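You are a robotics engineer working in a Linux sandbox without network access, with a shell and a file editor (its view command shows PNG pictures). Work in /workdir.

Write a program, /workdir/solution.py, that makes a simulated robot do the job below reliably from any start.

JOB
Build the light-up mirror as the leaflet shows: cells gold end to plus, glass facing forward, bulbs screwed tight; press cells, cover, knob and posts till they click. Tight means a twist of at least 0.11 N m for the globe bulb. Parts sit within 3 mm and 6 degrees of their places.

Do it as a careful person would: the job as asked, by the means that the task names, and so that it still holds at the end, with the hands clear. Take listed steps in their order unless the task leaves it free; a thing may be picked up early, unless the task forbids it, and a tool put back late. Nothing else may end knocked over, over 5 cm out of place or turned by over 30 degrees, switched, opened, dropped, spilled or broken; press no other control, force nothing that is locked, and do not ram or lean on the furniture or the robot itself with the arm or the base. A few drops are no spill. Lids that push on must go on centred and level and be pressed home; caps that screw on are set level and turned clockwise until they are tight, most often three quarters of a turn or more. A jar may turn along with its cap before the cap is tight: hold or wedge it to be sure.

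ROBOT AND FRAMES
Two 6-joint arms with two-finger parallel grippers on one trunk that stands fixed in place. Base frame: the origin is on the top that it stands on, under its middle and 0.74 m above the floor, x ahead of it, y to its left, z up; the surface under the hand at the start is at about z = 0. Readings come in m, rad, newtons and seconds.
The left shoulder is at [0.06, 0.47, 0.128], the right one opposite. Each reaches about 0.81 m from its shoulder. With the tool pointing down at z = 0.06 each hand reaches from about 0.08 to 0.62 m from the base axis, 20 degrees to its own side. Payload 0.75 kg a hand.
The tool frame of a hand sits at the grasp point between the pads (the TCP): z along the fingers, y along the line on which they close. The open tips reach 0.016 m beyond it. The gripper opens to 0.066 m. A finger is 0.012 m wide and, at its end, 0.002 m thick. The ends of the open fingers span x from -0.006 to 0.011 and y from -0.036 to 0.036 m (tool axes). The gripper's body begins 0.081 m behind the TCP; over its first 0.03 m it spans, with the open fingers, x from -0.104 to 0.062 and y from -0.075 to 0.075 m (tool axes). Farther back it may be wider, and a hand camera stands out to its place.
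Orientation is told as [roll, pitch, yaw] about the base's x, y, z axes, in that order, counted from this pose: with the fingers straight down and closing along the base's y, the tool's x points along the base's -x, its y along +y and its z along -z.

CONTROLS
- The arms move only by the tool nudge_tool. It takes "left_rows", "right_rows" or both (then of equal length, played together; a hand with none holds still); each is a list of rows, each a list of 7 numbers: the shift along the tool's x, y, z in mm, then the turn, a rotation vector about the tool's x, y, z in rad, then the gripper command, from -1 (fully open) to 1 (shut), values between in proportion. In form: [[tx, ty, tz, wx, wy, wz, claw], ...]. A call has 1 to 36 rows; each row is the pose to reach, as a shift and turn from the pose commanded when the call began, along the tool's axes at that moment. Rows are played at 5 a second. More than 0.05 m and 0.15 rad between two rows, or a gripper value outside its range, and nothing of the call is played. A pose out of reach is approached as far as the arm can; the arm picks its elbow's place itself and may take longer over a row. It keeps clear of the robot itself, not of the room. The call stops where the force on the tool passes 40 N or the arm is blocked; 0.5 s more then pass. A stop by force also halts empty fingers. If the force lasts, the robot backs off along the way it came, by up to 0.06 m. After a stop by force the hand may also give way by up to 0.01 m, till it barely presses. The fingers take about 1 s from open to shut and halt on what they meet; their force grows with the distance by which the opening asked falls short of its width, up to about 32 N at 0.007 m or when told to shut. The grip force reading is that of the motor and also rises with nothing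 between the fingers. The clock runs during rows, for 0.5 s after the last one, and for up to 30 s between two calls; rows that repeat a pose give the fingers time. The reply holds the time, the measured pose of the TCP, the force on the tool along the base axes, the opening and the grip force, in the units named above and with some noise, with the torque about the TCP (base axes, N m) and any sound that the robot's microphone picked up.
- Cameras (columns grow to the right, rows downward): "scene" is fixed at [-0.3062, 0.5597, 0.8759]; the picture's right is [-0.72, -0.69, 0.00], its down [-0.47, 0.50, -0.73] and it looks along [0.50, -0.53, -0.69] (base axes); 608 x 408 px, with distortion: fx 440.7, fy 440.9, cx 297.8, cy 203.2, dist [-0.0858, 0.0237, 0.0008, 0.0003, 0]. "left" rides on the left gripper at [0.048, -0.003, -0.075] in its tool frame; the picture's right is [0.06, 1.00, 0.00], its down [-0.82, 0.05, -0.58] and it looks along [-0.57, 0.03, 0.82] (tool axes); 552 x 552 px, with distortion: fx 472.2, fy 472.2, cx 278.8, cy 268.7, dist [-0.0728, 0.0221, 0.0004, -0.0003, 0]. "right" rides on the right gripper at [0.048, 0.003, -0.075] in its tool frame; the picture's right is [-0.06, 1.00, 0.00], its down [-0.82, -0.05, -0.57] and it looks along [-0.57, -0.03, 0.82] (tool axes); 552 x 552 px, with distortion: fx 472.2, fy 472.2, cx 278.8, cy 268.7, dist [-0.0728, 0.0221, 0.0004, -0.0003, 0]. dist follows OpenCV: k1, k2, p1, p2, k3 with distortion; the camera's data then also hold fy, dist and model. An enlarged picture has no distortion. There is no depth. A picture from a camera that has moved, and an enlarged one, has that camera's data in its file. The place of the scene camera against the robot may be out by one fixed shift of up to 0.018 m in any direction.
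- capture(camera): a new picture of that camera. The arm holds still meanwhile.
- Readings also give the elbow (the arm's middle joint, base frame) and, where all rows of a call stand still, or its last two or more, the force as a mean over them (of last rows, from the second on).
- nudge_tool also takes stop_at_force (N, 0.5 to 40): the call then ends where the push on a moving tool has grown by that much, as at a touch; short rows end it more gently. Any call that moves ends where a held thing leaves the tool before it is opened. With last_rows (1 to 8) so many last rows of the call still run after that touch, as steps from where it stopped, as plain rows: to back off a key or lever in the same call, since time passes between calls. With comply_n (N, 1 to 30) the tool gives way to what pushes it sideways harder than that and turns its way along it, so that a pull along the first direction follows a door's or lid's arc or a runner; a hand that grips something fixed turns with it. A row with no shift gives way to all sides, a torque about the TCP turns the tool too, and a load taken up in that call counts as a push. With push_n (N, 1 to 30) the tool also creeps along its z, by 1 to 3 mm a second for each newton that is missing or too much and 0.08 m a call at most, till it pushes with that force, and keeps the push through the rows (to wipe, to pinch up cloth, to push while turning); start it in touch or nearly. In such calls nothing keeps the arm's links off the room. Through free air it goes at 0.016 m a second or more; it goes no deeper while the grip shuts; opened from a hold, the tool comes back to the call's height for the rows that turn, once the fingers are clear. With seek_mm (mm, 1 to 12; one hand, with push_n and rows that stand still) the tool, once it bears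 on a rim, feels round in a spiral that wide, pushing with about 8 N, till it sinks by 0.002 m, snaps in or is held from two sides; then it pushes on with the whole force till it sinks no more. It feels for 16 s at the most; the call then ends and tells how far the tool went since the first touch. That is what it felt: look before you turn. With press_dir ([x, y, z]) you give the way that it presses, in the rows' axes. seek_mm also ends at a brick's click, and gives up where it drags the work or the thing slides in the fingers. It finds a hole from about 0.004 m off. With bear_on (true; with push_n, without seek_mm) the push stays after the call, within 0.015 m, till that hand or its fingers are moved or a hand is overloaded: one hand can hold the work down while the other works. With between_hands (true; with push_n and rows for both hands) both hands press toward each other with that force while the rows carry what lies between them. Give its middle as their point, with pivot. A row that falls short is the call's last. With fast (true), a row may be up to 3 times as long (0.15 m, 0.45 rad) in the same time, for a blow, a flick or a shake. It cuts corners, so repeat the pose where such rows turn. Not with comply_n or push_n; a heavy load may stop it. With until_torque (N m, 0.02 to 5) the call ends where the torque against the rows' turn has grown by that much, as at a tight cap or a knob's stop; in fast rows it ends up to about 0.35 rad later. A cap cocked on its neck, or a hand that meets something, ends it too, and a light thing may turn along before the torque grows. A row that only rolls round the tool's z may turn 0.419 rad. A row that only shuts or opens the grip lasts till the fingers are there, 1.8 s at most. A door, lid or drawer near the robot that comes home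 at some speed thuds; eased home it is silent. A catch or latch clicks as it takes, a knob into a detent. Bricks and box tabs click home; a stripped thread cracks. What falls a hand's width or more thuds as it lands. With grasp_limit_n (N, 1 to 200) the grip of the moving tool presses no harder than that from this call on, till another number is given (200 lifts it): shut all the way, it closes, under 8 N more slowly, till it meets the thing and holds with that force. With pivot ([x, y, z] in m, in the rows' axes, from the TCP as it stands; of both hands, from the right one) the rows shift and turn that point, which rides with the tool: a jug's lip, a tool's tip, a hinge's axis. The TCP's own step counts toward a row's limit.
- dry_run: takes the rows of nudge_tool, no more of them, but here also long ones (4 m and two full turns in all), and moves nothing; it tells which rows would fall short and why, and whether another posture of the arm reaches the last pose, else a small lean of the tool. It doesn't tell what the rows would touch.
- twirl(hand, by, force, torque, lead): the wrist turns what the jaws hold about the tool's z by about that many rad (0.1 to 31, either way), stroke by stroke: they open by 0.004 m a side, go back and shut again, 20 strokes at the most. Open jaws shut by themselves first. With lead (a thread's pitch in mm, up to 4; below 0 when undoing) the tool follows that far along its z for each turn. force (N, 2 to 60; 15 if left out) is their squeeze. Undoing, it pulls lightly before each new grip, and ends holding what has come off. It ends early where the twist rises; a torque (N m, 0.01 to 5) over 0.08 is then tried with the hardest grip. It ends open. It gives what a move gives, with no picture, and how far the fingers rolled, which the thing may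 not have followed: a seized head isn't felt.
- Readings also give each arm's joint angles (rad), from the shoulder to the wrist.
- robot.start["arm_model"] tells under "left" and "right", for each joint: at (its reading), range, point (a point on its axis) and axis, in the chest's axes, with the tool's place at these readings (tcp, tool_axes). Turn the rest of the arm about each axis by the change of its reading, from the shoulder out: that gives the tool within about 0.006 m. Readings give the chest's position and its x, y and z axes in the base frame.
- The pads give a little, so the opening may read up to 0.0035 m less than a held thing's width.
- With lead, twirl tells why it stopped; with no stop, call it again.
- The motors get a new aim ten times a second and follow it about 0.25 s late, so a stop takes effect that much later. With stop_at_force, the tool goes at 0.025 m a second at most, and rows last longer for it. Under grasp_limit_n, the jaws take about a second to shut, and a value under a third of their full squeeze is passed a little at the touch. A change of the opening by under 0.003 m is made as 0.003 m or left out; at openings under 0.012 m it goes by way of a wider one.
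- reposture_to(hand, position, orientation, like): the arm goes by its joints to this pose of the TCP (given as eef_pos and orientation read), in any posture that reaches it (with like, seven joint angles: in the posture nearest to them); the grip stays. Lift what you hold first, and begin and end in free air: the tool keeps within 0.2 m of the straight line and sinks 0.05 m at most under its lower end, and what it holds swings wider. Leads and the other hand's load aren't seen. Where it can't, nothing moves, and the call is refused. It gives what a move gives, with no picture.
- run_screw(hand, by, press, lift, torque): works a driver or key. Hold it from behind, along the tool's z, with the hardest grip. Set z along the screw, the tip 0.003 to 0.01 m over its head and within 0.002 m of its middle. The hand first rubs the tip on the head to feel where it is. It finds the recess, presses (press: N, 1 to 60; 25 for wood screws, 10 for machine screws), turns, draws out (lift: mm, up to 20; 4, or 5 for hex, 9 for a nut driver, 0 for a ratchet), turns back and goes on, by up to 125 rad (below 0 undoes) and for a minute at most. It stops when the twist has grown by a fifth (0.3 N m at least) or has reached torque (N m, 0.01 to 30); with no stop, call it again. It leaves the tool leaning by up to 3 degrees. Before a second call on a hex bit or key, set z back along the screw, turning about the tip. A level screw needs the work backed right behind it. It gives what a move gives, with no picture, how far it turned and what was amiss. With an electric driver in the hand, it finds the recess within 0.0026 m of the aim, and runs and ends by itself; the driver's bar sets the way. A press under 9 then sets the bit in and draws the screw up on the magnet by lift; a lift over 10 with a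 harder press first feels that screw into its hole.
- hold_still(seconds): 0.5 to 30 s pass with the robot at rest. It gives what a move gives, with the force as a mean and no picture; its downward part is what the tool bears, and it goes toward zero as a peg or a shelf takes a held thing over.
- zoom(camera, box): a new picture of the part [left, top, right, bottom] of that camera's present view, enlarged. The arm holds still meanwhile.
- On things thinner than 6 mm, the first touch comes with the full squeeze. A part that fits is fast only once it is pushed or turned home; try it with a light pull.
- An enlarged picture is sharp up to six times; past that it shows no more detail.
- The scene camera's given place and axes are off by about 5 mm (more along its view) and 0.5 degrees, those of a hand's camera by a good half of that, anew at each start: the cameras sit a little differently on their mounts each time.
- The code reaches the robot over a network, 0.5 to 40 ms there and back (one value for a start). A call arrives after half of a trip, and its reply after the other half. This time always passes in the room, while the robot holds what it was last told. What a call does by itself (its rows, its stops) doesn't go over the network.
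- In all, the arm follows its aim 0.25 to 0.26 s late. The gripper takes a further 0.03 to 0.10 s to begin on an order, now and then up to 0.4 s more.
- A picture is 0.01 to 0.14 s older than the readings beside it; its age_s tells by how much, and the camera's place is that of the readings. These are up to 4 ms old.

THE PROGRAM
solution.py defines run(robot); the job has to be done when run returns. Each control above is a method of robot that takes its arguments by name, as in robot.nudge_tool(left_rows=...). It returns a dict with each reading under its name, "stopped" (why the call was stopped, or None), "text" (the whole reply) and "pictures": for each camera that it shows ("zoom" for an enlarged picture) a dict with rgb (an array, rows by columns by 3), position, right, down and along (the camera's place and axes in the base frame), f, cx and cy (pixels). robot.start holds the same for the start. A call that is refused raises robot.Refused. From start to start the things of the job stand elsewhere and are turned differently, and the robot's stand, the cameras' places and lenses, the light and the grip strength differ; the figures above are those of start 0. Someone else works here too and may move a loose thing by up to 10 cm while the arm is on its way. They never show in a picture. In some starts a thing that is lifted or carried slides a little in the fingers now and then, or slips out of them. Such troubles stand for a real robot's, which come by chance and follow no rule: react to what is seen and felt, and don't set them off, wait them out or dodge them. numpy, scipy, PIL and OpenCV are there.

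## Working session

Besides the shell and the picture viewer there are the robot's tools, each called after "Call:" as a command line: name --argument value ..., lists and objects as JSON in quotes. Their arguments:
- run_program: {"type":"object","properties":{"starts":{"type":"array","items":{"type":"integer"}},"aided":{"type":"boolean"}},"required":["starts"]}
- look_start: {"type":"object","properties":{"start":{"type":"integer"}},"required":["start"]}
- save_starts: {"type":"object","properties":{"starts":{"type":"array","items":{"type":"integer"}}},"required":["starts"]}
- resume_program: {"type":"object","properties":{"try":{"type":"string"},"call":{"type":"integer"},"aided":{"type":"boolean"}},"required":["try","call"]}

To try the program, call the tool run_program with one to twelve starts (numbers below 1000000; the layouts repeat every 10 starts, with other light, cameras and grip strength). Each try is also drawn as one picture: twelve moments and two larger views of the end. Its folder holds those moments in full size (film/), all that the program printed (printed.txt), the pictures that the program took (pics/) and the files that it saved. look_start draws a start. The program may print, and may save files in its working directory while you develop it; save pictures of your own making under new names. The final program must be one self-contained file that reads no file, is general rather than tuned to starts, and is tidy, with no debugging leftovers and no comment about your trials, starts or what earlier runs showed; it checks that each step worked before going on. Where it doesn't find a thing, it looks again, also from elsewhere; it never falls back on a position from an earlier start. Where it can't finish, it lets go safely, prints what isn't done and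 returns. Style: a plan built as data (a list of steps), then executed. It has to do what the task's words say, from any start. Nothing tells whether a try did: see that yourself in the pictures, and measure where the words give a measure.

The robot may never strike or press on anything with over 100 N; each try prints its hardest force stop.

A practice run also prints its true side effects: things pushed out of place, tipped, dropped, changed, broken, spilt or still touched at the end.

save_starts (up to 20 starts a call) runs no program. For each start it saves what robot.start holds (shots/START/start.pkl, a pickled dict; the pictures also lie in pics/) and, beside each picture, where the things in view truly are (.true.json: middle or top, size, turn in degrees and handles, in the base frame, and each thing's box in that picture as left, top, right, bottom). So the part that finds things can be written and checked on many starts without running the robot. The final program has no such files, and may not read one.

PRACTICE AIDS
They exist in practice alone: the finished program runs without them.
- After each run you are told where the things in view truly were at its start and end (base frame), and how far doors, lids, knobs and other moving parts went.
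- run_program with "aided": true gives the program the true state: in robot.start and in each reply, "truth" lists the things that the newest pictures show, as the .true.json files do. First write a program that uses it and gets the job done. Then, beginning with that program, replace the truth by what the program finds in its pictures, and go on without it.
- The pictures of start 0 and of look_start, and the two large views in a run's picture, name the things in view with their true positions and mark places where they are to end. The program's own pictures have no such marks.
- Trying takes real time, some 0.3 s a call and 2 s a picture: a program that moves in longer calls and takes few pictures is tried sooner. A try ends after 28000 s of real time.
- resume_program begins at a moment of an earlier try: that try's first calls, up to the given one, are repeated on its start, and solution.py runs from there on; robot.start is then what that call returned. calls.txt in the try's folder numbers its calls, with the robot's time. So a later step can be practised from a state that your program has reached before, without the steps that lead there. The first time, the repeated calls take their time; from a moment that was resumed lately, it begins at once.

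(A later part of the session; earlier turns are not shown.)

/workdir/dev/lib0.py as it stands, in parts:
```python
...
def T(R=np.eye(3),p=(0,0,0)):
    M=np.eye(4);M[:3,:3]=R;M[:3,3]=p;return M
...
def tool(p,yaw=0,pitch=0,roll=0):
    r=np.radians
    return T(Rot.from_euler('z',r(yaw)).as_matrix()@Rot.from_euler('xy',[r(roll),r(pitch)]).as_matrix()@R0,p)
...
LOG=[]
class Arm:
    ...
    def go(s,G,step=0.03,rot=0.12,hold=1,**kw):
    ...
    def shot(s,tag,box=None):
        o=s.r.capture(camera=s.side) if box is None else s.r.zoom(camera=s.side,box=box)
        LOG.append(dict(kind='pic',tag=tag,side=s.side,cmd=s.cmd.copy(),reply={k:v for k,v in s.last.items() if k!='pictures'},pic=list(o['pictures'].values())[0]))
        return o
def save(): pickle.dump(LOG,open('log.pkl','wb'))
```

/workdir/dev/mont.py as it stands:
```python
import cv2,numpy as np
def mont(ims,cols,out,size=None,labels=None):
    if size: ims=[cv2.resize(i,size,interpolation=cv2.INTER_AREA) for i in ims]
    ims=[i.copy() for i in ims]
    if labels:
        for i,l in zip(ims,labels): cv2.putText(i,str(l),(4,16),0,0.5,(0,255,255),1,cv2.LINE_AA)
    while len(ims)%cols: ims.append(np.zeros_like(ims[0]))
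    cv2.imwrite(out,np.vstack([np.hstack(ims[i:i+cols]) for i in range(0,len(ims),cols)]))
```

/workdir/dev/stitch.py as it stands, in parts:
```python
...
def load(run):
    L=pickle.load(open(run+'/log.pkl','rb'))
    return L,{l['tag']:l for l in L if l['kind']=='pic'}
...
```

View /workdir/m1.png

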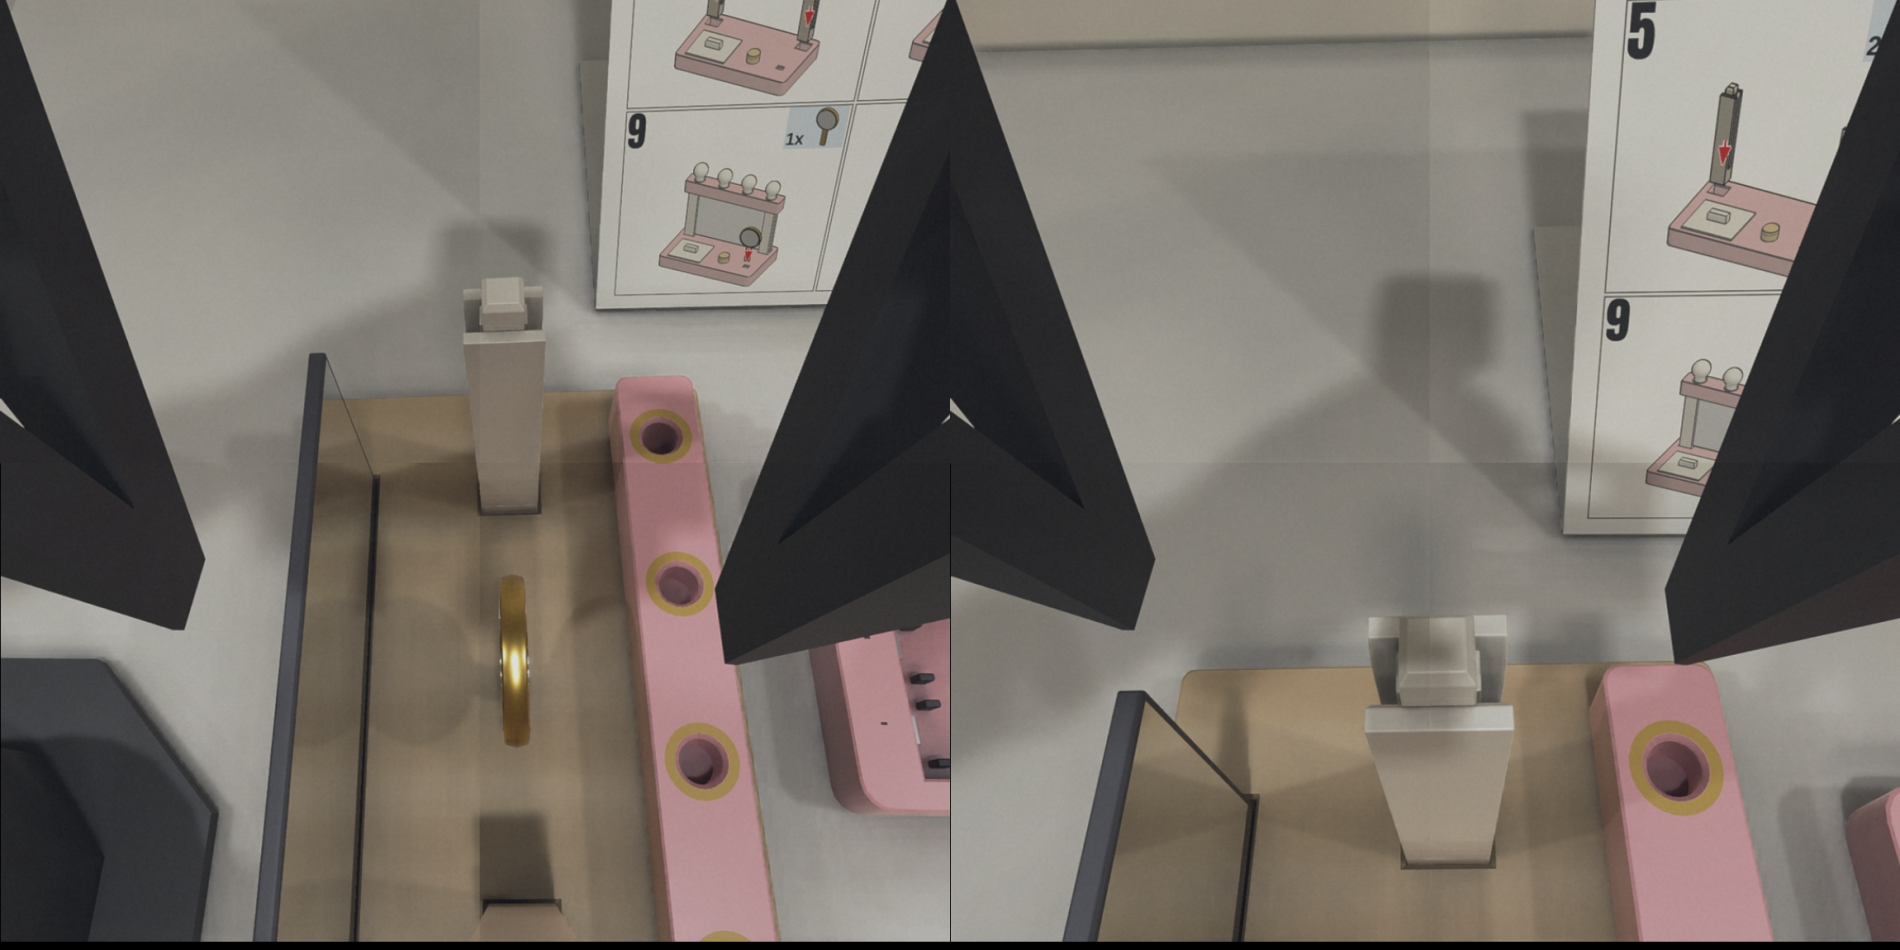

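View /workdir/m2.png

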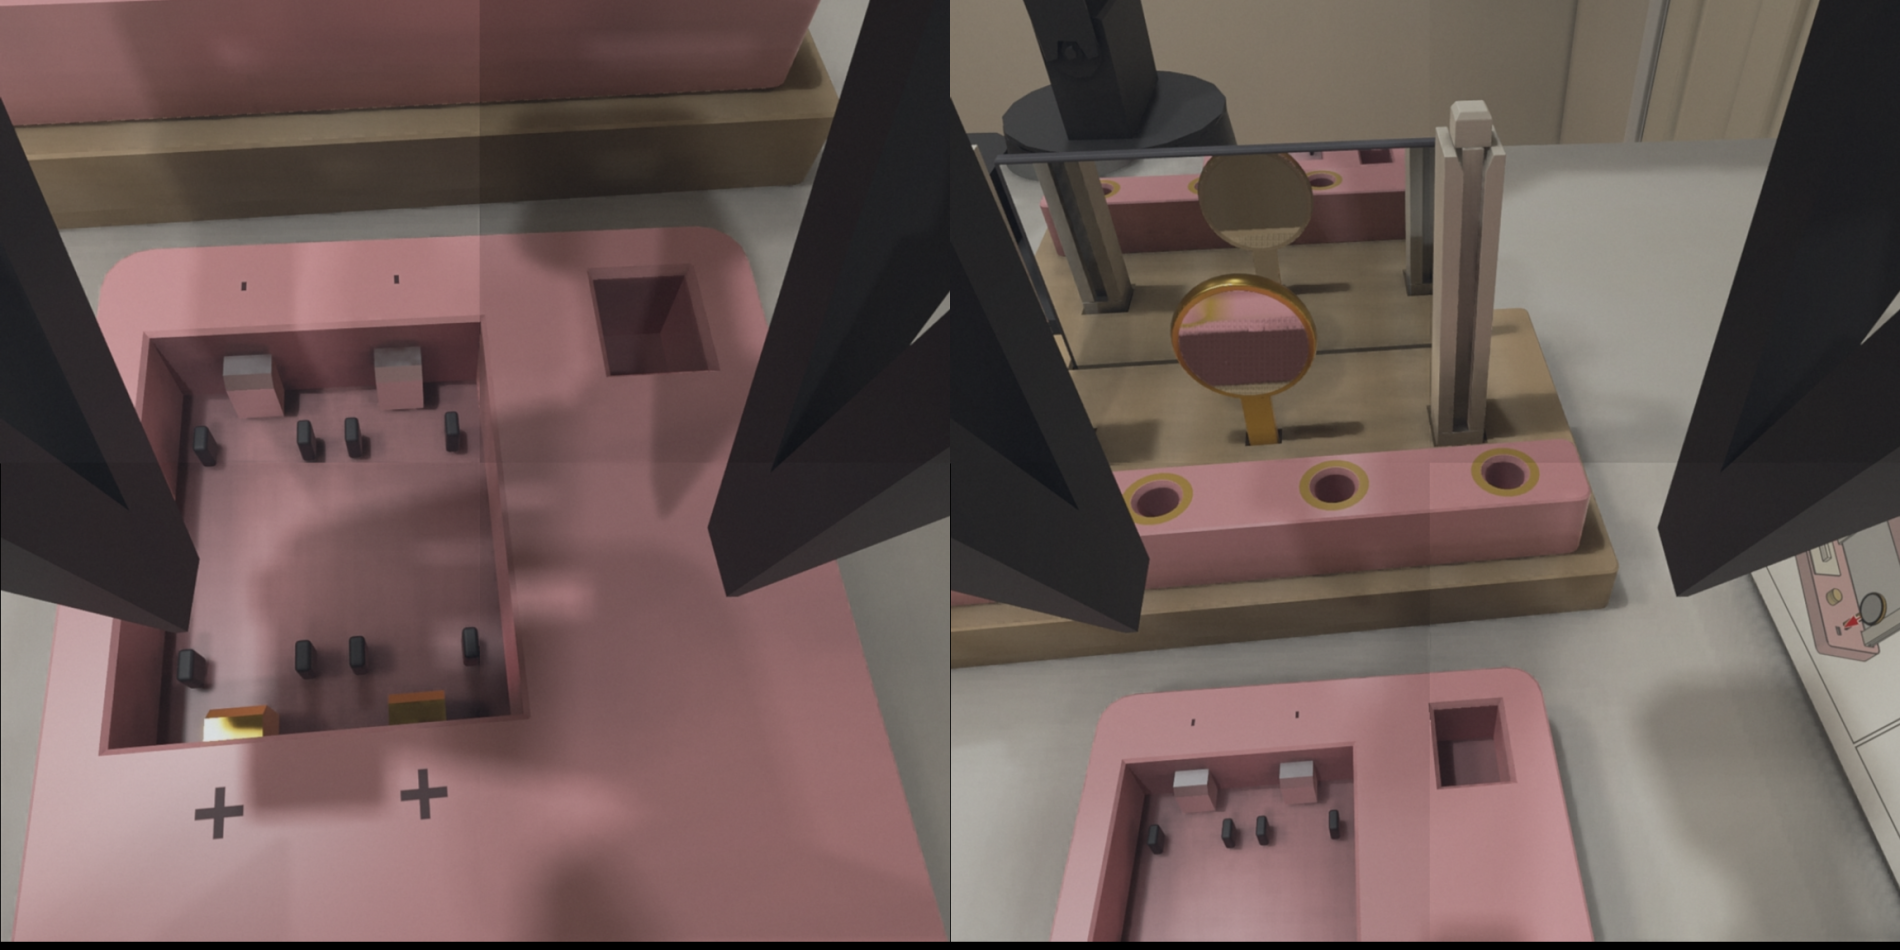

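```bash
cd /workdir; python3 -c "
import sys;sys.path.insert(0,'dev')
from mont import *;from stitch import *
L,P=load('dev/r004')
S=pickle.load(open('dev/S004.pkl','rb'))
g=lambda im:(255*(im[::-1,::-1,::-1]/255.)**0.55).astype(np.uint8)
mont([g(P['rf%s'%c]['pic']['rgb']) for c in (-1,0,1)],3,'m1.png')
print([P['rf%s'%c]['reply']['right_width'] for c in (-1,-0.5,0,0.5,1)],[P['lf%s'%c]['reply']['left_width'] for c in (-1,-0.5,0,0.5,1)])
mont([S[t]['rgb'][::-1,::-1,::-1] for t in ('r1','r3')],2,'m2.png',(900,900))
"
```

```text
[0.0659, 0.05, 0.0331, 0.016, 0.0] [0.0659, 0.05, 0.0331, 0.0169, 0.0]
```

View /workdir/m1.png

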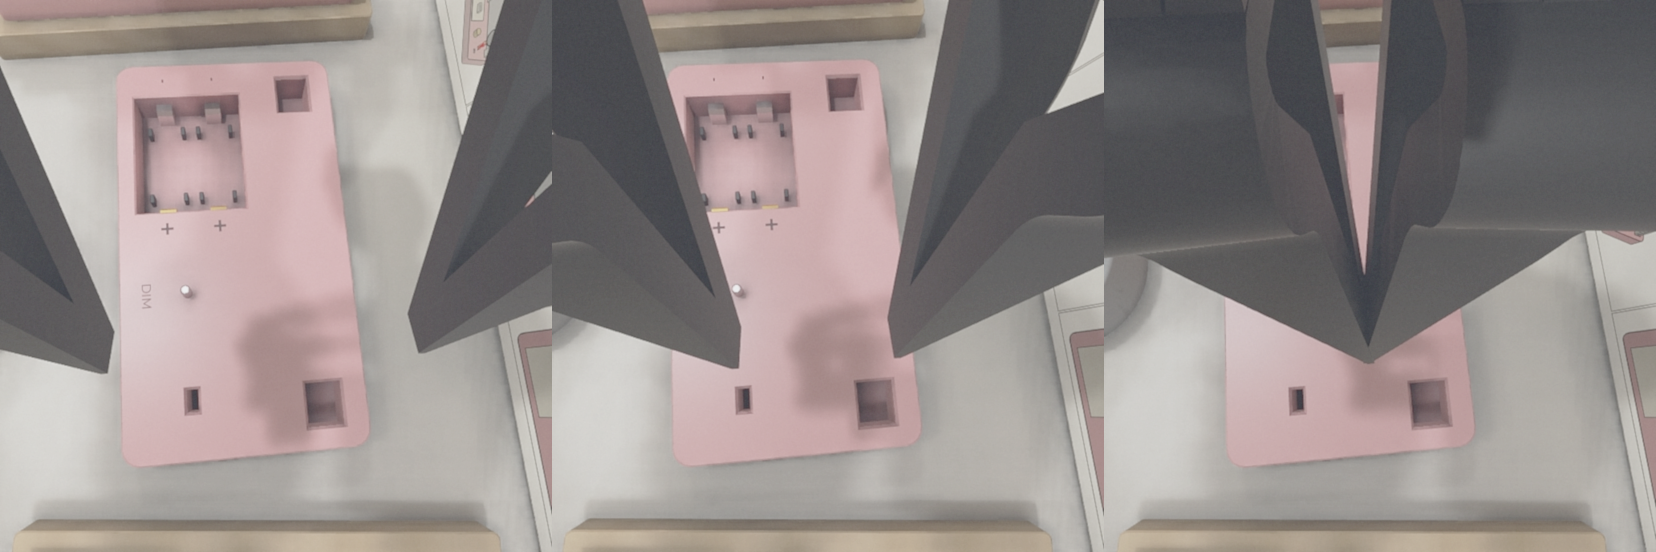

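View /workdir/m2.png

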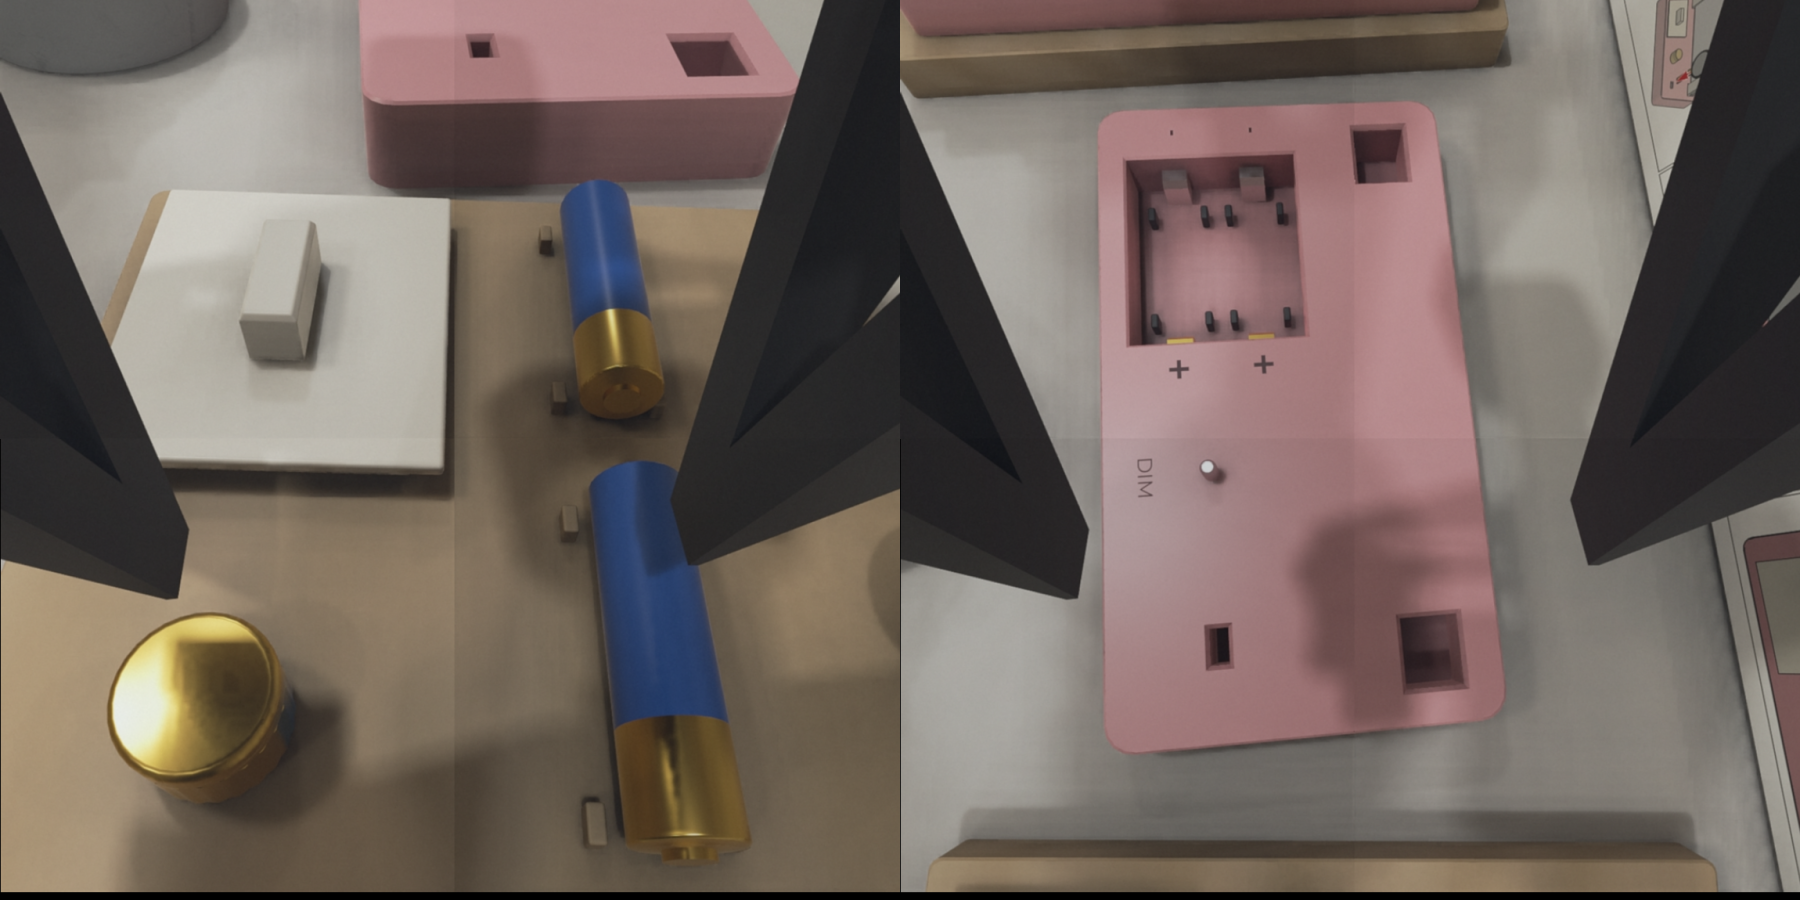

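```bash
cd /workdir; cat > dev/meas.py <<'EOF'
import numpy as np,cv2,pickle
np.set_printoptions(precision=1,suppress=True,linewidth=150)
S=pickle.load(open('dev/S004.pkl','rb'))
def raw(u,v,disp): # displayed (rotated, resized) -> raw px
    s=1150/disp
    return np.array([1149-((u+.5)*s-.5),1149-((v+.5)*s-.5)])
K=np.array([[950,0,575],[0,950,575],[0,0,1.]])
def pnp(P,uv):
    ok,r,t=cv2.solvePnP(np.array(P,float),np.array(uv,float),K,None,flags=cv2.SOLVEPNP_SQPNP)
    r,t=cv2.solvePnPRefineLM(np.array(P,float),np.array(uv,float),K,None,r,t)
    R=cv2.Rodrigues(r)[0]
    e=cv2.projectPoints(np.array(P,float),r,t,K,None)[0][:,0]-uv
    print('res',np.abs(e).max())
    return R.T,(-R.T@t)[:,0]
def back(cam,uv,z,ax=2):
    R,c=cam;d=R@np.linalg.inv(K)@np.array([*uv,1]);return c+d*(z-c[ax])/d[ax]
if __name__=='__main__':
    f=lambda u,v:raw(u-900,v,900)
    cam=pnp([(-70,125,30),(70,125,30),(70,-125,30),(-70,-125,30)],np.array([f(1097.8,113),f(1434.7,100.3),f(1507.3,718.5),f(1104.4,755.4)]))
    print(cam[1],S['r3']['position']*1000-[176,0,0]);print(np.round(cam[0].T,3).tolist(),S['r3']['right'],S['r3']['down'])
    for n,u,v,z in [('bayTL',1124,158,30),('bayTR',1295,153,30),('bayBR',1310,336,30),('bayBL',1127,347,30),('+1',1179,369,30),('+2',1263.5,364,30),('-1',1171.5,132,30),('-2',1250,130,30),('shaft',1207.5,467,42),('slotTL',1204,624,30),('slotBR',1234,669,30),('h1TL',1397,613,30),('h1BR',1468,689,30),('h2TL',1350,125,30),('h2BR',1412,182,30)]:
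        print(n,back(cam,f(u,v),z))
EOF
python3 dev/meas.py
```

```text
res 1.022532654036354
[  4.  -83.4 304.2] [  0.9 -84.8 304.4]
[[-0.996, 0.079, -0.048], [0.067, 0.974, 0.216], [0.064, 0.212, -0.975]] [-1.   0.1 -0. ] [0.  1.  0.2]
bayTL [-60.  103.6  30. ]
bayTR [  9.6 102.6  30. ]
bayBR [10.3 22.3 30. ]
bayBL [-60.1  22.1  30. ]
+1 [-40.6  12.   30. ]
+2 [-8.4 11.9 30. ]
-1 [-40.5 114.7  30. ]
-2 [ -8.3 114.1  30. ]
shaft [-29.8 -29.5  42. ]
slotTL [-34.8 -83.9  30. ]
slotBR [ -24.9 -100.2   30. ]
h1TL [ 34.4 -85.6  30. ]
h1BR [  57.2 -113.9   30. ]
h2TL [ 33.4 114.6  30. ]
h2BR [56.9 86.9 30. ]
```

```bash
cd /workdir; cat > dev/vis.py <<'EOF'
import numpy as np, cv2
from scipy.spatial.transform import Rotation as Rot
def ex(w): return Rot.from_rotvec(w).as_matrix()
def lg(R): return Rot.from_matrix(R).as_rotvec()
def T(R=np.eye(3),p=(0,0,0)):
    M=np.eye(4);M[:3,:3]=R;M[:3,3]=p;return M
def X(v): return T(ex(v[3:]),v[:3])
def V(M): return np.r_[M[:3,3],lg(M[:3,:3])]
inv=np.linalg.inv
def app(M,P): return P@M[:3,:3].T+M[:3,3]
def campose(p): return T(np.c_[p['right'],p['down'],p['along']],p['position']*1000)
def ortho(M):
    U,_,W=np.linalg.svd(M[:3,:3]);return T(U@W,M[:3,3])
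class Shape:
    def __init__(s): s.P=[];s.D=[];s.G=[];s.rods=[];s.balls=[];s.boxes=[];s.names=[]
    def grp(s,name):
        if name not in s.names: s.names.append(name)
        return s.names.index(name)
    def line(s,a,b,name='',n=None,step=1.5):
        a,b=np.array(a,float),np.array(b,float);L=np.linalg.norm(b-a);n=n or max(2,int(L/step))
        t=(np.arange(n)+.5)/n
        s.P+=list(a+t[:,None]*(b-a));s.D+=[(b-a)/L]*n;s.G+=[s.grp(name)]*n
    def arc(s,c,r,name='',a0=0,a1=360,u=(1,0,0),v=(0,1,0),n=None):
        n=n or max(3,int(abs(a1-a0)/57.3*r/1.2))
        a=np.radians(a0+(np.arange(n)+.5)/n*(a1-a0))[:,None];u,v=np.array(u),np.array(v)
        s.P+=list(np.array(c)+r*(np.cos(a)*u+np.sin(a)*v));s.D+=list(-np.sin(a)*u+np.cos(a)*v);s.G+=[s.grp(name)]*n
    def rect(s,c,hx,hy,name='',trim=1.5,n=(None,None)):
        x,y,z=c
        for k in (1,-1):
            s.line((x+k*hx,y-k*(hy-trim),z),(x+k*hx,y+k*(hy-trim),z),name+('+x' if k>0 else '-x'),n[1])
            s.line((x+k*(hx-trim),y+k*hy,z),(x-k*(hx-trim),y+k*hy,z),name+('+y' if k>0 else '-y'),n[0])
    def rod(s,a,b,r,name='',n=None,r2=None):
        a,b=np.array(a,float),np.array(b,float);s.rods.append((a,b,r,r if r2 is None else r2,s.grp(name),n or max(2,int(np.linalg.norm(b-a)/1.5))))
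    def ball(s,c,r,name=''): s.balls.append((np.array(c,float),r,s.grp(name)))
    def box(s,lo,hi): s.boxes.append((np.array(lo,float),np.array(hi,float)))
    def contour(s,eye):
        P,D,G=[np.array(s.P).reshape(-1,3)],[np.array(s.D).reshape(-1,3)],[np.array(s.G,int)]
        for a,b,r,r2,g,n in s.rods:
            d=(b-a)/np.linalg.norm(b-a);e=eye-a;e=e-d*(e@d);L=np.linalg.norm(e);e/=L;w=np.cross(d,e);t=(np.arange(n)[:,None]+.5)/n
            for k in (1,-1):
                q=min(r/L,1);o=e*q+k*w*np.sqrt(1-q*q)
                P.append(a+t*(b-a)+(r+t*(r2-r))*o);D.append(np.tile(k*d,(n,1)));G.append(np.full(n,g))
        for c,r,g in s.balls:
            e=eye-c;L=np.linalg.norm(e);e/=L;u=np.cross(e,[.3,.5,.1]);u/=np.linalg.norm(u);v=np.cross(e,u);a=np.linspace(0,2*np.pi,64,endpoint=False)[:,None];q=r/L
            P.append(c+r*(e*q+np.sqrt(1-q*q)*(np.cos(a)*u+np.sin(a)*v)));D.append(-np.sin(a)*u+np.cos(a)*v);G.append(np.full(64,g))
        return np.vstack(P),np.vstack(D),np.concatenate(G)
    def hides(s,eye,P,m=0.3):
        d=P-eye;L=np.linalg.norm(d,axis=1);d=d/L[:,None];h=np.zeros(len(P),bool);r=1/np.where(np.abs(d)<1e-9,1e-9,d)
        for lo,hi in s.boxes:
            a=(lo+m-eye)*r;b=(hi-m-eye)*r
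            t0=np.minimum(a,b).max(1);t1=np.maximum(a,b).min(1)
            h|=(t0<t1)&(t0<L)&(t1>0)
        for c,rad,_ in s.balls:
            t=d@(c-eye);h|=(np.linalg.norm(eye+d*t[:,None]-c,axis=1)<rad-m)&(t<L)
        return h
class Pic:
    def __init__(s,p):
        rgb=p['rgb'];s.f,s.c=p['f'],np.array([p['cx'],p['cy']])
        if 'dist' in p:
            K=np.array([[p['f'],0,p['cx']],[0,p['fy'],p['cy']],[0,0,1]]);K2=K.copy();K2[1,1]=p['f']
            m=cv2.initUndistortRectifyMap(K,np.array(p['dist'],float),None,K2,rgb.shape[1::-1],cv2.CV_32FC1);rgb=cv2.remap(rgb,*m,cv2.INTER_CUBIC)
        s.rgb=rgb;s.pose=ortho(campose(p));s.h,s.w=rgb.shape[:2]
        l=np.log(cv2.GaussianBlur(rgb.astype(np.float32),(0,0),0.7)+25)
        s.F=np.dstack([l.mean(2),1.5*(l[...,0]-l[...,1]),1.5*((l[...,0]+l[...,1])/2-l[...,2])])
        dark=(cv2.GaussianBlur(rgb,(0,0),2).max(2)<62).astype(np.uint8)
        k=int(s.f/25)|1
        dark=cv2.morphologyEx(dark,cv2.MORPH_OPEN,np.ones((k,k),np.uint8))
        s.mask=cv2.dilate(dark,np.ones((k//2|1,)*2,np.uint8))>0
    def proj(s,Pc): return Pc[:,:2]/Pc[:,2:]*s.f+s.c
    def inside(s,uv,m=4): return (uv[:,0]>m)&(uv[:,1]>m)&(uv[:,0]<s.w-1-m)&(uv[:,1]<s.h-1-m)
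    def edges(s,uv,nrm,R,K=4,thr=0.012):
        o=np.arange(-R-1,R+2,dtype=float);tan=np.c_[-nrm[:,1],nrm[:,0]]
        pr=0
        for k in (-1.5,0,1.5):
            q=(uv+k*tan)[:,None]+o[None,:,None]*nrm[:,None]
            pr=pr+cv2.remap(s.F,q[...,0].astype(np.float32),q[...,1].astype(np.float32),cv2.INTER_LINEAR,borderMode=cv2.BORDER_REPLICATE)/3
        g=np.linalg.norm(pr[:,2:]-pr[:,:-2],axis=2)/2
        a,b,c=g[:,:-2],g[:,1:-1],g[:,2:]
        pk=np.where((b>a)&(b>=c)&(b>thr),b,0)
        i=np.argsort(-pk,1)[:,:K];r=np.arange(len(uv))[:,None]
        off=o[2:-2][i]+0.5*(a-c)[r,i]/np.minimum((a-2*b+c)[r,i],-1e-9)*(pk[r,i]>0)
        return off,pk[r,i]
def samples(pic,sh,M,usemask=True):
    eye=inv(M)[:3,3];P,D,G=sh.contour(eye);Pc=app(M,P);ok=Pc[:,2]>20
    Pc[~ok]=(0,0,1);uv=pic.proj(Pc);ok&=pic.inside(uv)&~sh.hides(eye,P)
    t=pic.proj(Pc+0.1*D@M[:3,:3].T)-uv;L=np.linalg.norm(t,axis=1);t/=L[:,None]+1e-12
    if usemask:
        q=uv[ok].round().astype(int);ok[ok]=~pic.mask[q[:,1],q[:,0]]
    return P,G,uv,np.c_[-t[:,1],t[:,0]],ok,L*10
def fit(pic,sh,M,sig=(20,12,8,5,3,2,1.2,0.8),prior=None,usemask=True):
    M0=M.copy()
    for sg in sig:
        P,G,uv,n,ok,L=samples(pic,sh,M,usemask);idx=np.flatnonzero(ok);P,uv,n,L=P[ok],uv[ok],n[ok],L[ok]
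        if len(P)<10: return M,dict(score=0)
        off,st=pic.edges(uv,n,int(2.5*sg)+2);st=np.minimum(st,0.08)
        for it in range(3):
            Pc=app(M,P);d=((pic.proj(Pc)-uv)*n).sum(1)
            r=off-d[:,None];w=st*np.exp(-0.5*(r/sg)**2);w/=w.sum(1,keepdims=True)+0.01
            W=w.sum(1);res=(w*r).sum(1)/(W+1e-9)
            gc=np.c_[n,-(n*Pc[:,:2]).sum(1)/Pc[:,2]]*(pic.f/Pc[:,2:]);g=gc@M[:3,:3]
            J=np.c_[g,np.cross(P,g)];Wt=W*np.minimum(1,L/3)/max(sg,1)**2/4
            H=J.T@(J*Wt[:,None]);b=J.T@(Wt*res)
            Pi=np.diag([1/30**2]*3+[1/0.1**2]*3) if prior is None else prior
            M=M@X(np.linalg.solve(H+Pi,b-Pi@V(inv(M0)@M)))
    return M,dict(score=(W>0.5).mean(),H=H,idx=idx,G=G[idx],uv=uv+n*(d+res)[:,None],n=n,W=W,res=res,Wt=Wt,rms=np.sqrt((W*res**2).sum()/W.sum()))
def coarse(pic,sh,M,rng=0.13,rolls=np.radians(np.arange(-6,7,2)),scales=(0.95,1,1.05),top=3):
    k=pic.f/230
    F=cv2.resize(pic.F,None,fx=1/k,fy=1/k,interpolation=cv2.INTER_AREA);F=cv2.GaussianBlur(F,(0,0),0.8)
    gx,gy=cv2.Sobel(F,-1,1,0)/8,cv2.Sobel(F,-1,0,1)/8
    free=cv2.resize((~pic.mask).astype(np.float32),F.shape[1::-1])
    maps=[]
    for a in np.arange(8)*np.pi/8:
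        m=np.linalg.norm(gx*np.cos(a)+gy*np.sin(a),axis=2)-np.linalg.norm(-gx*np.sin(a)+gy*np.cos(a),axis=2)
        maps.append(cv2.GaussianBlur(cv2.dilate(np.clip(m,0,0.05)*free,np.ones((3,3))),(0,0),1.0))
    n=int(rng*230);maps=np.pad(np.array(maps),((0,0),(n,n),(n,n)))
    out=[]
    for ro in rolls:
        for sc in scales:
            A=T(ex([0,0,ro]))@M;A[2,3]*=sc
            P,G,uv,nr,ok,L=samples(pic,sh,A,False);uv=((uv[ok]+.5)/k).astype(int)[::2];b=(np.round(np.arctan2(nr[ok,1],nr[ok,0])/np.pi*8).astype(int)%8)[::2]
            acc=np.zeros((2*n+1,2*n+1),np.float32)
            for (u,v),bb,w in zip(uv,b,np.minimum(L[ok][::2],3)):
                m=maps[bb,v:v+2*n+1,u:u+2*n+1]
                if m.shape==acc.shape: acc+=m*w
            j,i=np.unravel_index(acc.argmax(),acc.shape)
            out.append((acc.max(),T(ex([-(j-n)/240,(i-n)/240,0]))@A))
    out.sort(key=lambda x:-x[0])
    best=[fit(pic,sh,A,sig=np.array((10,6,4,2.5,1.5,1))*max(1,pic.f/600)) for _,A in out[:top]]
    return max(best,key=lambda b:b[1]['W'].sum() if 'W' in b[1] else 0)
def draw(pic,items,scale=1,rot=True):
    im=cv2.resize(pic.rgb[...,::-1],None,fx=scale,fy=scale,interpolation=cv2.INTER_CUBIC)
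    for sh,M in items:
        P,G,uv,n,ok,L=samples(pic,sh,M,False)
        for u in uv[ok]:
            q=((u+.5)*scale-.5).round().astype(int);im[q[1],q[0]]=(0,255,0)
            if scale*pic.w<700: continue
    return im[::-1,::-1].copy() if rot else im
EOF
cat > dev/geo_plinth.py <<'EOF'
import sys;sys.path.insert(0,'dev')
from vis import *;from mont import *;import pickle
from scipy.optimize import least_squares
G0=dict(top=30,hx=70,hy=125,bx=-25,by=62,bhx=33.5,bhy=39,bz=28.5,px=45,py=100,phx=10.3,phy=12.3,pz=28.5,sx=-30,sy=-92,shx=3.3,shy=6.3,sz=28.5,kx=-30,ky=-30,kr=3,r=1.0,plusy=12,plusx=16,cr=10,bot=0.5)
def plinth(g):
    s=Shape();r=g['r'];hx,hy,top=g['hx'],g['hy'],g['top']
    for k in (1,-1):
        s.rod((k*(hx-r),-112,top-r),(k*(hx-r),112,top-r),r,'top',n=120);s.rod((-58,k*(hy-r),top-r),(58,k*(hy-r),top-r),r,'top',n=60)
    s.rect((0,0,g['bot']),hx,hy,'bot',12,n=(60,120))
    s.rect((g['bx'],g['by'],g['bz']),g['bhx'],g['bhy'],'bay',2,n=(42,50))
    for k in (1,-1): s.rect((g['px'],k*g['py'],g['pz']),g['phx'],g['phy'],'post',1.5,n=(12,14))
    s.rect((g['sx'],g['sy'],g['sz']),g['shx'],g['shy'],'slot',1,n=(4,8))
    s.rod((g['kx'],g['ky'],32),(g['kx'],g['ky'],40),g['kr'],'shaft',n=8)
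    s.box((-69.5,-124.5,0),(69.5,124.5,27))
    s.box((-69.5,-124.5,0),(69.5,-114,29.8));s.box((-69.5,114,0),(69.5,124.5,29.8));s.box((-69.5,-124.5,0),(-60,124.5,29.8));s.box((57,-124.5,0),(69.5,124.5,29.8))
    s.box((-69.5,-83,0),(69.5,21.5,29.8));s.box((10,-124,0),(33,124,29.8));s.box((10,-86,0),(69,86,29.8));s.box((-69,-124,0),(-35,21,29.8));s.box((-25,-124,0),(33,21,29.8));s.box((-69,-124,0),(33,-100.5,29.8));s.box((-69,102.5,0),(33,124,29.8))
    return s
if __name__=='__main__':
    S=pickle.load(open('dev/S004.pkl','rb'));sh=plinth(G0);ims=[];out={}
    for t in ('r0','r3','r4','r5','r6','r7','l5','l6'):
        pic=Pic(S[t]);M=inv(pic.pose)@T(p=(176,0,0))
        M,i=coarse(pic,sh,M);out[t]=M
        e=V(inv(pic.pose)@T(p=(176,0,0))@inv(M))
        print(t,round(i['score'],2),round(i['rms'],2),e[:3].round(1),np.degrees(e[3:]).round(2),{n:round(float(np.median(i['res'][i['G']==k])),1) for k,n in enumerate(sh.names) if (i['G']==k).any()})
        ims.append(draw(pic,[(sh,M)]))
    pickle.dump(out,open('dev/M004.pkl','wb'))
    cv2.imwrite('m1.png',np.hstack([ims[3][200:950,50:950],ims[7][200:950,150:1050]]))
EOF
time python3 dev/geo_plinth.py
```

```text
r0 0.97 0.86 [ 0.1 -1.3  2.4] [-0.04 -1.61  0.85] {'top': -0.3, 'bot-y': 0.1, 'bay+x': 0.3, 'bay-x': 1.3, 'bay-y': 0.0, 'post+x': -0.6, 'post-y': -0.3, 'slot+x': 0.0, 'slot+y': -0.7, 'slot-x': -1.6, 'slot-y': -0.6, 'shaft': -0.2}
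r3 1.0 0.96 [2.3 0.3 2.4] [-0.02 -1.9   1.07] {'top': -0.1, 'bay+x': -0.2, 'bay+y': 2.8, 'bay-x': 1.1, 'bay-y': 2.0, 'post+x': -0.1, 'post+y': 0.0, 'post-x': 0.2, 'post-y': 0.0, 'slot+x': -0.7, 'slot+y': 0.8, 'slot-x': 0.1, 'slot-y': -0.7, 'shaft': -0.2}
r4 1.0 0.92 [ 0.1 -1.9  2.4] [-0.17 -1.39  0.69] {'top': -0.4, 'bot-y': 0.3, 'bay+x': -0.7, 'bay+y': 2.2, 'bay-x': 1.3, 'bay-y': 1.7, 'post+x': -0.2, 'post+y': -1.1, 'post-x': 0.3, 'post-y': -0.3, 'slot+x': 0.3, 'slot+y': -0.2, 'slot-x': -0.3, 'slot-y': 0.1, 'shaft': -0.1}
r5 0.82 1.0 [ 3.  -0.5  3.4] [-0.01 -2.3   0.91] {'top': -0.3, 'bay+x': 1.3, 'bay+y': 0.0, 'bay-x': 1.3, 'bay-y': 0.3, 'post+x': -0.7, 'post-x': 1.8, 'post-y': -0.9}
r6 0.93 1.1 [-0.3 -1.9  2.2] [-0.23 -1.3   0.85] {'top': -0.0, 'bay+x': -3.8, 'bay-x': 2.9, 'bay-y': 0.0, 'post+x': -0.9, 'post+y': -0.2, 'post-x': 1.2, 'post-y': 0.6, 'shaft': -0.1}
r7 0.93 1.08 [ 2.  -1.8  2. ] [-0.23 -0.93  1.46] {'top': 0.1, 'bay+x': 3.3, 'bay-x': 1.6, 'bay-y': 0.5, 'post+x': -0.7, 'post+y': -0.9, 'post-x': 1.0, 'post-y': 0.4, 'slot+x': 0.4, 'slot+y': 2.3, 'slot-x': 0.0, 'slot-y': -1.7, 'shaft': -1.4}
l5 1.0 0.73 [ 0.9 -3.1  0.3] [ 1.35 -0.82  1.76] {'top': -0.1, 'bay+x': 0.7, 'bay+y': 0.8, 'bay-x': 0.9, 'bay-y': 1.1, 'post+x': -0.5, 'post+y': 0.5, 'post-x': 0.3, 'post-y': -0.3, 'slot+x': -0.1, 'slot+y': 1.1, 'slot-x': -0.4, 'slot-y': -0.9, 'shaft': -0.2}
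l6 0.75 1.31 [ 3.6 25.  -7.3] [ 9.36 -1.68  1.51] {'top': 0.0, 'bot+y': -0.5, 'bay+x': -0.3, 'bay+y': 1.7, 'bay-x': -0.9, 'bay-y': 0.6, 'post+x': 4.8, 'post+y': 3.0, 'post-x': 1.0, 'post-y': 0.5, 'shaft': 0.0}
real	0m5.621s
user	0m5.255s
sys	0m0.387s
```

View /workdir/m1.png

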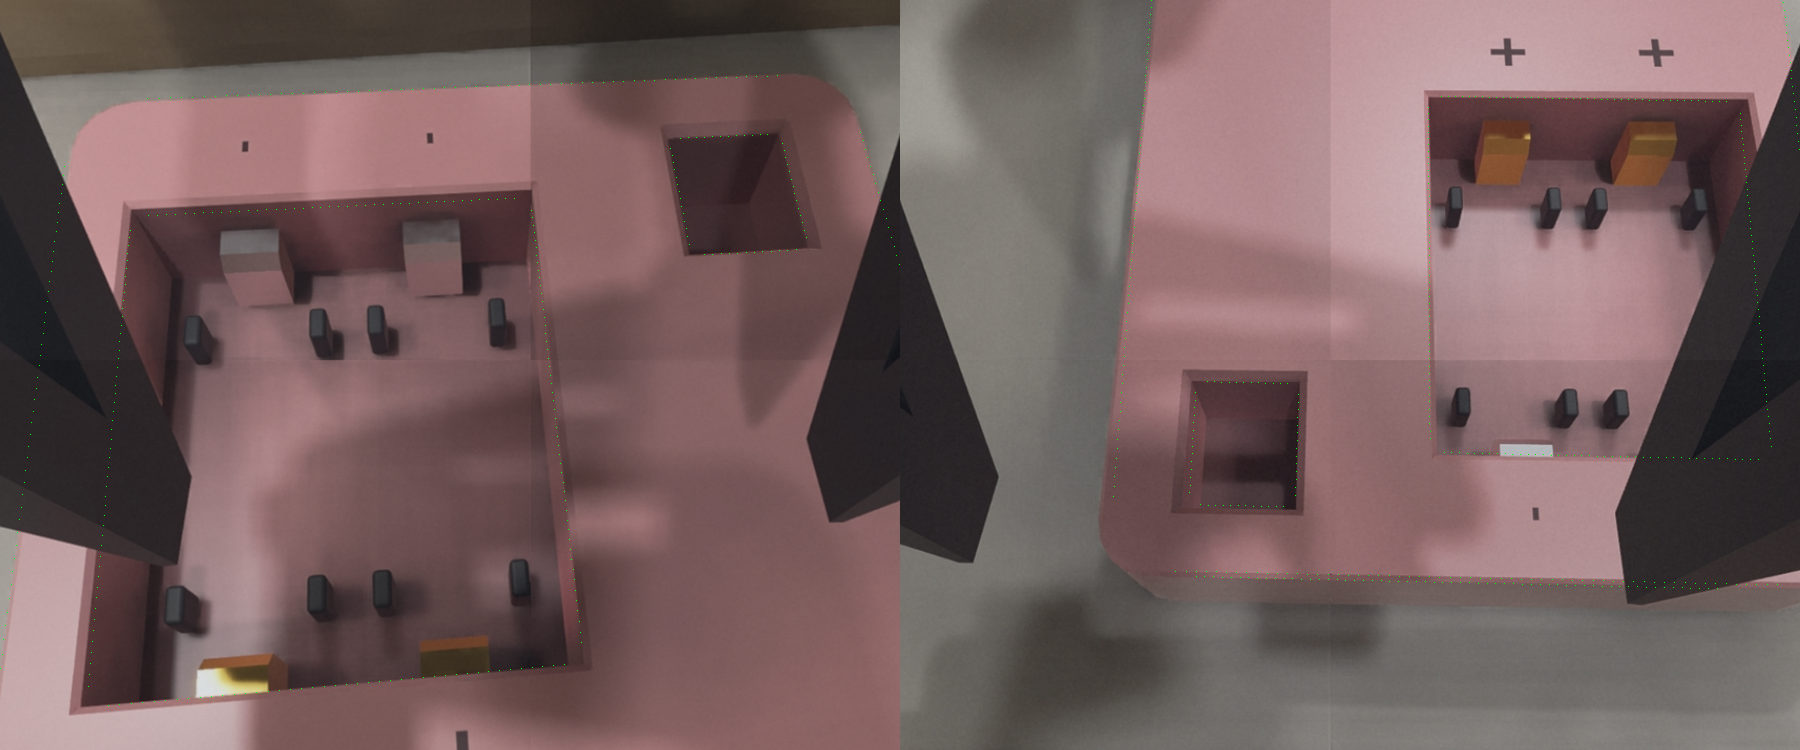

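```bash
cd /workdir; cat > dev/bundle.py <<'EOF'
from vis import *
from scipy.optimize import least_squares
def assoc(pic,sh,M,sg,usemask=True):
    P,G,uv,n,ok,L=samples(pic,sh,M,usemask);idx=np.flatnonzero(ok);uv,n,L=uv[ok],n[ok],L[ok]
    off,st=pic.edges(uv,n,int(2.5*sg)+2,thr=0.008);st=np.minimum(st,0.08)
    w=st*np.exp(-0.5*(off/sg)**2);k=w.argmax(1);r=np.arange(len(k));W=w[r,k]/(w.sum(1)+0.01)
    return idx,uv+n*off[r,k][:,None],n,W*np.minimum(1,L/3),G[ok],off[r,k]
def bundle(build,g,free,views,sigs=(4,3,2,1.5,1.2,1),usemask=True,pri=None,fixpose=False,gs=1.0):
    g=dict(g);Ms=[M.copy() for _,M in views];g0=dict(g)
    for sg in sigs:
        sh=build(g);A=[assoc(p,sh,M,sg,usemask) for (p,_),M in zip(views,Ms)]
        def res(sh,M,p,a):
            P=sh.contour(inv(M)[:3,3])[0][a[0]];return ((p.proj(app(M,P))-a[1])*a[2]).sum(1)*np.sqrt(a[3])
        nf=len(free);N=nf+6*len(views);H=np.zeros((N,N));b=np.zeros(N)
        shs=[build({**g,k:g[k]+1e-3}) for k in free]
        for i,((p,M0),M,a) in enumerate(zip(views,Ms,A)):
            r=res(sh,M,p,a);J=np.zeros((len(r),N))
            for k,s2 in enumerate(shs): J[:,k]=(res(s2,M,p,a)-r)/1e-3
            for k in range(6): J[:,nf+6*i+k]=(res(sh,M@X(np.eye(6)[k]*1e-5),p,a)-r)/1e-5
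            H+=J.T@J/4;b-=J.T@r/4
            s=slice(nf+6*i,nf+6*i+6);Pi=np.diag([1/20**2]*3+[1/0.1**2]*3)*(1e9 if fixpose else 1) if pri is None else pri
            H[s,s]+=Pi;b[s]-=Pi@V(inv(M0)@M)
        H[:nf,:nf]+=np.eye(nf)/gs**2;b[:nf]-=np.array([g[k]-g0[k] for k in free])/gs**2
        d=np.linalg.solve(H,b)
        for k,n in enumerate(free): g[n]+=d[k]
        Ms=[M@X(d[nf+6*i:nf+6*i+6]) for i,M in enumerate(Ms)]
    sd=np.sqrt(np.diag(inv(H)))
    print(' '.join(f'{n}={g[n]:.2f}({sd[k]:.2f})' for k,n in enumerate(free)))
    print('rms',[round(float(np.sqrt((a[3]*a[5]**2).sum()/a[3].sum())),2) for a in A])
    return g,Ms
EOF
cat > dev/geo_plinth2.py <<'EOF'
import sys;sys.path.insert(0,'dev')
from bundle import *;from mont import *;import pickle
G0=dict(top=30,hx=70,hy=125,bx=-25,by=62,bhx=34,bhy=39.8,bz=28.8,bc=1.2,px=45,py=100,phx=10.3,phy=12.3,pz=28.5,pc=1.5,sx=-30,sy=-92,shx=3.3,shy=6.3,sz=28.5,sc=1.5,kx=-30,ky=-30,kr=3,r=1.0,plusy=12,plusx=16,pw=0.75,pl=4.3,cr=10,bot=0.5,r2=1)
def plinth(g):
    s=Shape();r=g['r'];hx,hy,top=g['hx'],g['hy'],g['top']
    for k in (1,-1):
        s.rod((k*(hx-r),-112,top-r),(k*(hx-r),112,top-r),r,'top',n=120);s.rod((-58,k*(hy-r),top-r),(58,k*(hy-r),top-r),r,'top',n=60)
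    s.rect((0,0,g['bot']),hx,hy,'bot',12,n=(60,120))
    s.rect((g['bx'],g['by'],g['bz']),g['bhx'],g['bhy'],'bay',2,n=(42,50))
    s.rect((g['bx'],g['by'],top),g['bhx']+g['bc'],g['bhy']+g['bc'],'bayo',2,n=(42,50))
    for k in (1,-1):
        s.rect((g['px'],k*g['py'],g['pz']),g['phx'],g['phy'],'post',1.5,n=(12,14))
        s.rect((g['px'],k*g['py'],top),g['phx']+g['pc'],g['phy']+g['pc'],'posto',1.5,n=(12,14))
        x=g['bx']+k*g['plusx'];y=g['plusy'];w=g['pw']
        for a in (1,-1):
            for b in (1,-1):
                s.line((x+a*w,y+b*1.5,top),(x+a*w,y+b*3.8,top),'plus',3);s.line((x+b*1.5,y+a*w,top),(x+b*3.8,y+a*w,top),'plus',3)
        for j in (1,-1): s.arc((k*(hx-g['cr']),j*(hy-g['cr']),top-0.4),g['cr']-0.3,'cor',0,90,(k,0,0),(0,j,0),n=10)
    s.rect((g['sx'],g['sy'],g['sz']),g['shx'],g['shy'],'slot',1,n=(4,8))
    s.rect((g['sx'],g['sy'],top),g['shx']+g['sc'],g['shy']+g['sc'],'sloto',1,n=(4,8))
    s.rod((g['kx'],g['ky'],32),(g['kx'],g['ky'],40),g['kr'],'shaft',n=8)
    s.box((-69,-120,0),(69,120,27));s.box((-65,-124,0),(65,124,27))
    for lo,hi in (((-65,-124),(65,-114)),((-65,114),(65,124)),((-69,-120),(-60.3,120)),((57,-120),(69,120)),((-69,-84),(69,20.9)),((10.3,-124),(33,124)),((10.3,-86),(69,86)),((-69,-120),(-35,20.9)),((-25,-124),(33,20.9)),((-65,-124),(33,-100)),((-65,103.1),(33,124))): s.box((*lo,0),(*hi,30.2))
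    return s
if __name__=='__main__':
    S=pickle.load(open('dev/S004.pkl','rb'));Ms=pickle.load(open('dev/M004.pkl','rb'))
    tags=('r0','r3','r4','r5','r6','r7','l5')
    views=[(Pic(S[t]),Ms[t]) for t in tags]
    g,Ms=bundle(plinth,G0,[k for k in G0 if k not in('hx','hy','top','r2')],views,sigs=(2.5,2,2,1.5,1.5,1.2,1,1))
    cv2.imwrite('m1.png',draw(views[4][0],[(plinth(g),Ms[4])])[0:1000,50:1050])
    import meas
    def bk(i,u,v,z,ax=2):
        M=inv(Ms[i]);return meas.back((M[:3,:3],M[:3,3]),meas.raw(u,v,1150),z,ax)
    pickle.dump(dict(zip(tags,Ms)),open('dev/M004b.pkl','wb'))
EOF
time python3 dev/geo_plinth2.py
```

```text
bx=-24.96(0.03) by=61.97(0.05) bhx=33.88(0.02) bhy=39.89(0.03) bz=29.00(0.05) bc=1.04(0.03) px=45.04(0.04) py=100.02(0.03) phx=10.34(0.03) phy=12.32(0.03) pz=27.87(0.08) pc=1.49(0.04) sx=-29.88(0.05) sy=-92.03(0.06) shx=3.28(0.05) shy=6.27(0.06) sz=28.04(0.22) sc=1.56(0.06) kx=-29.94(0.09) ky=-30.06(0.24) kr=2.99(0.06) r=1.08(0.08) plusy=11.07(0.06) plusx=15.44(0.05) pw=0.72(0.03) pl=4.30(1.00) cr=10.08(0.16) bot=-0.15(0.22)
rms [0.43, 0.47, 0.34, 0.39, 0.47, 0.4, 0.31]
real	0m4.870s
user	0m7.056s
sys	0m0.413s
```

```bash
cd /workdir; cat dev/lib0.py > solution.py; cat >> solution.py <<'EOF'
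def look_pose(rng,side):
    sg=1 if side=='right' else -1
    while True:
        yaw=sg*rng.uniform(0,170);pitch=rng.uniform(-5,30);roll=rng.uniform(-20,20)
        G=tool([0,0,0],yaw,pitch,roll)
        along=G[:3,:3]@np.array([-0.45,0,0.89]);d=rng.uniform(0.2,0.36)
        c=np.array([0.176+rng.uniform(-.03,.03),rng.uniform(-.05,.05),0.03])-along*d
        G[:3,3]=c-G[:3,:3]@np.array([0.048,0,-0.075])
        p=G[:3,3];b=p-G[:3,2]*0.1
        if 0.12<p[0]<0.27 and 0.13<b[0]<0.27 and p[2]>0.11 and (p[1]<0.1 or p[2]>0.2): return G
def run(robot):
    rng=np.random.default_rng(int(abs(robot.start['right_eef_pos'][0])*1e4))
    LOG.append(dict(kind='start',reply=robot.start))
    for side,sg in (('right',1),('left',-1)):
        A=Arm(robot,side)
        G=A.cmd.copy();G[2,3]=0.3;A.go(G)
        A.go(tool([0.19,-0.1*sg,0.28],90*sg))
        for k in range(26):
            A.go(look_pose(rng,side),hold=3);A.shot('big',[0,0,552,552])
        base=tool([0.18,-0.07*sg,0.16],90*sg,10)
        A.go(base,hold=3)
        for k in range(4):
            A.go(base,hold=1);A.shot('rest',[0,0,552,552])
        for ax in range(3):
            for d in (2,4,6,8,6,4,2,0,-2,-4,-6,-8,-10,-8,-6,-4,-2,0):
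                G=base.copy();G[ax,3]+=d/1000
                A.go(G,hold=1)
                if d%4==0: A.shot('small',[0,0,552,552])
        A.go(tool([0.19,-0.1*sg,0.28],90*sg))
        A.go(tool([0.3,-0.4*sg,0.3],0))
    save()
EOF
```

```text
(no output)
```

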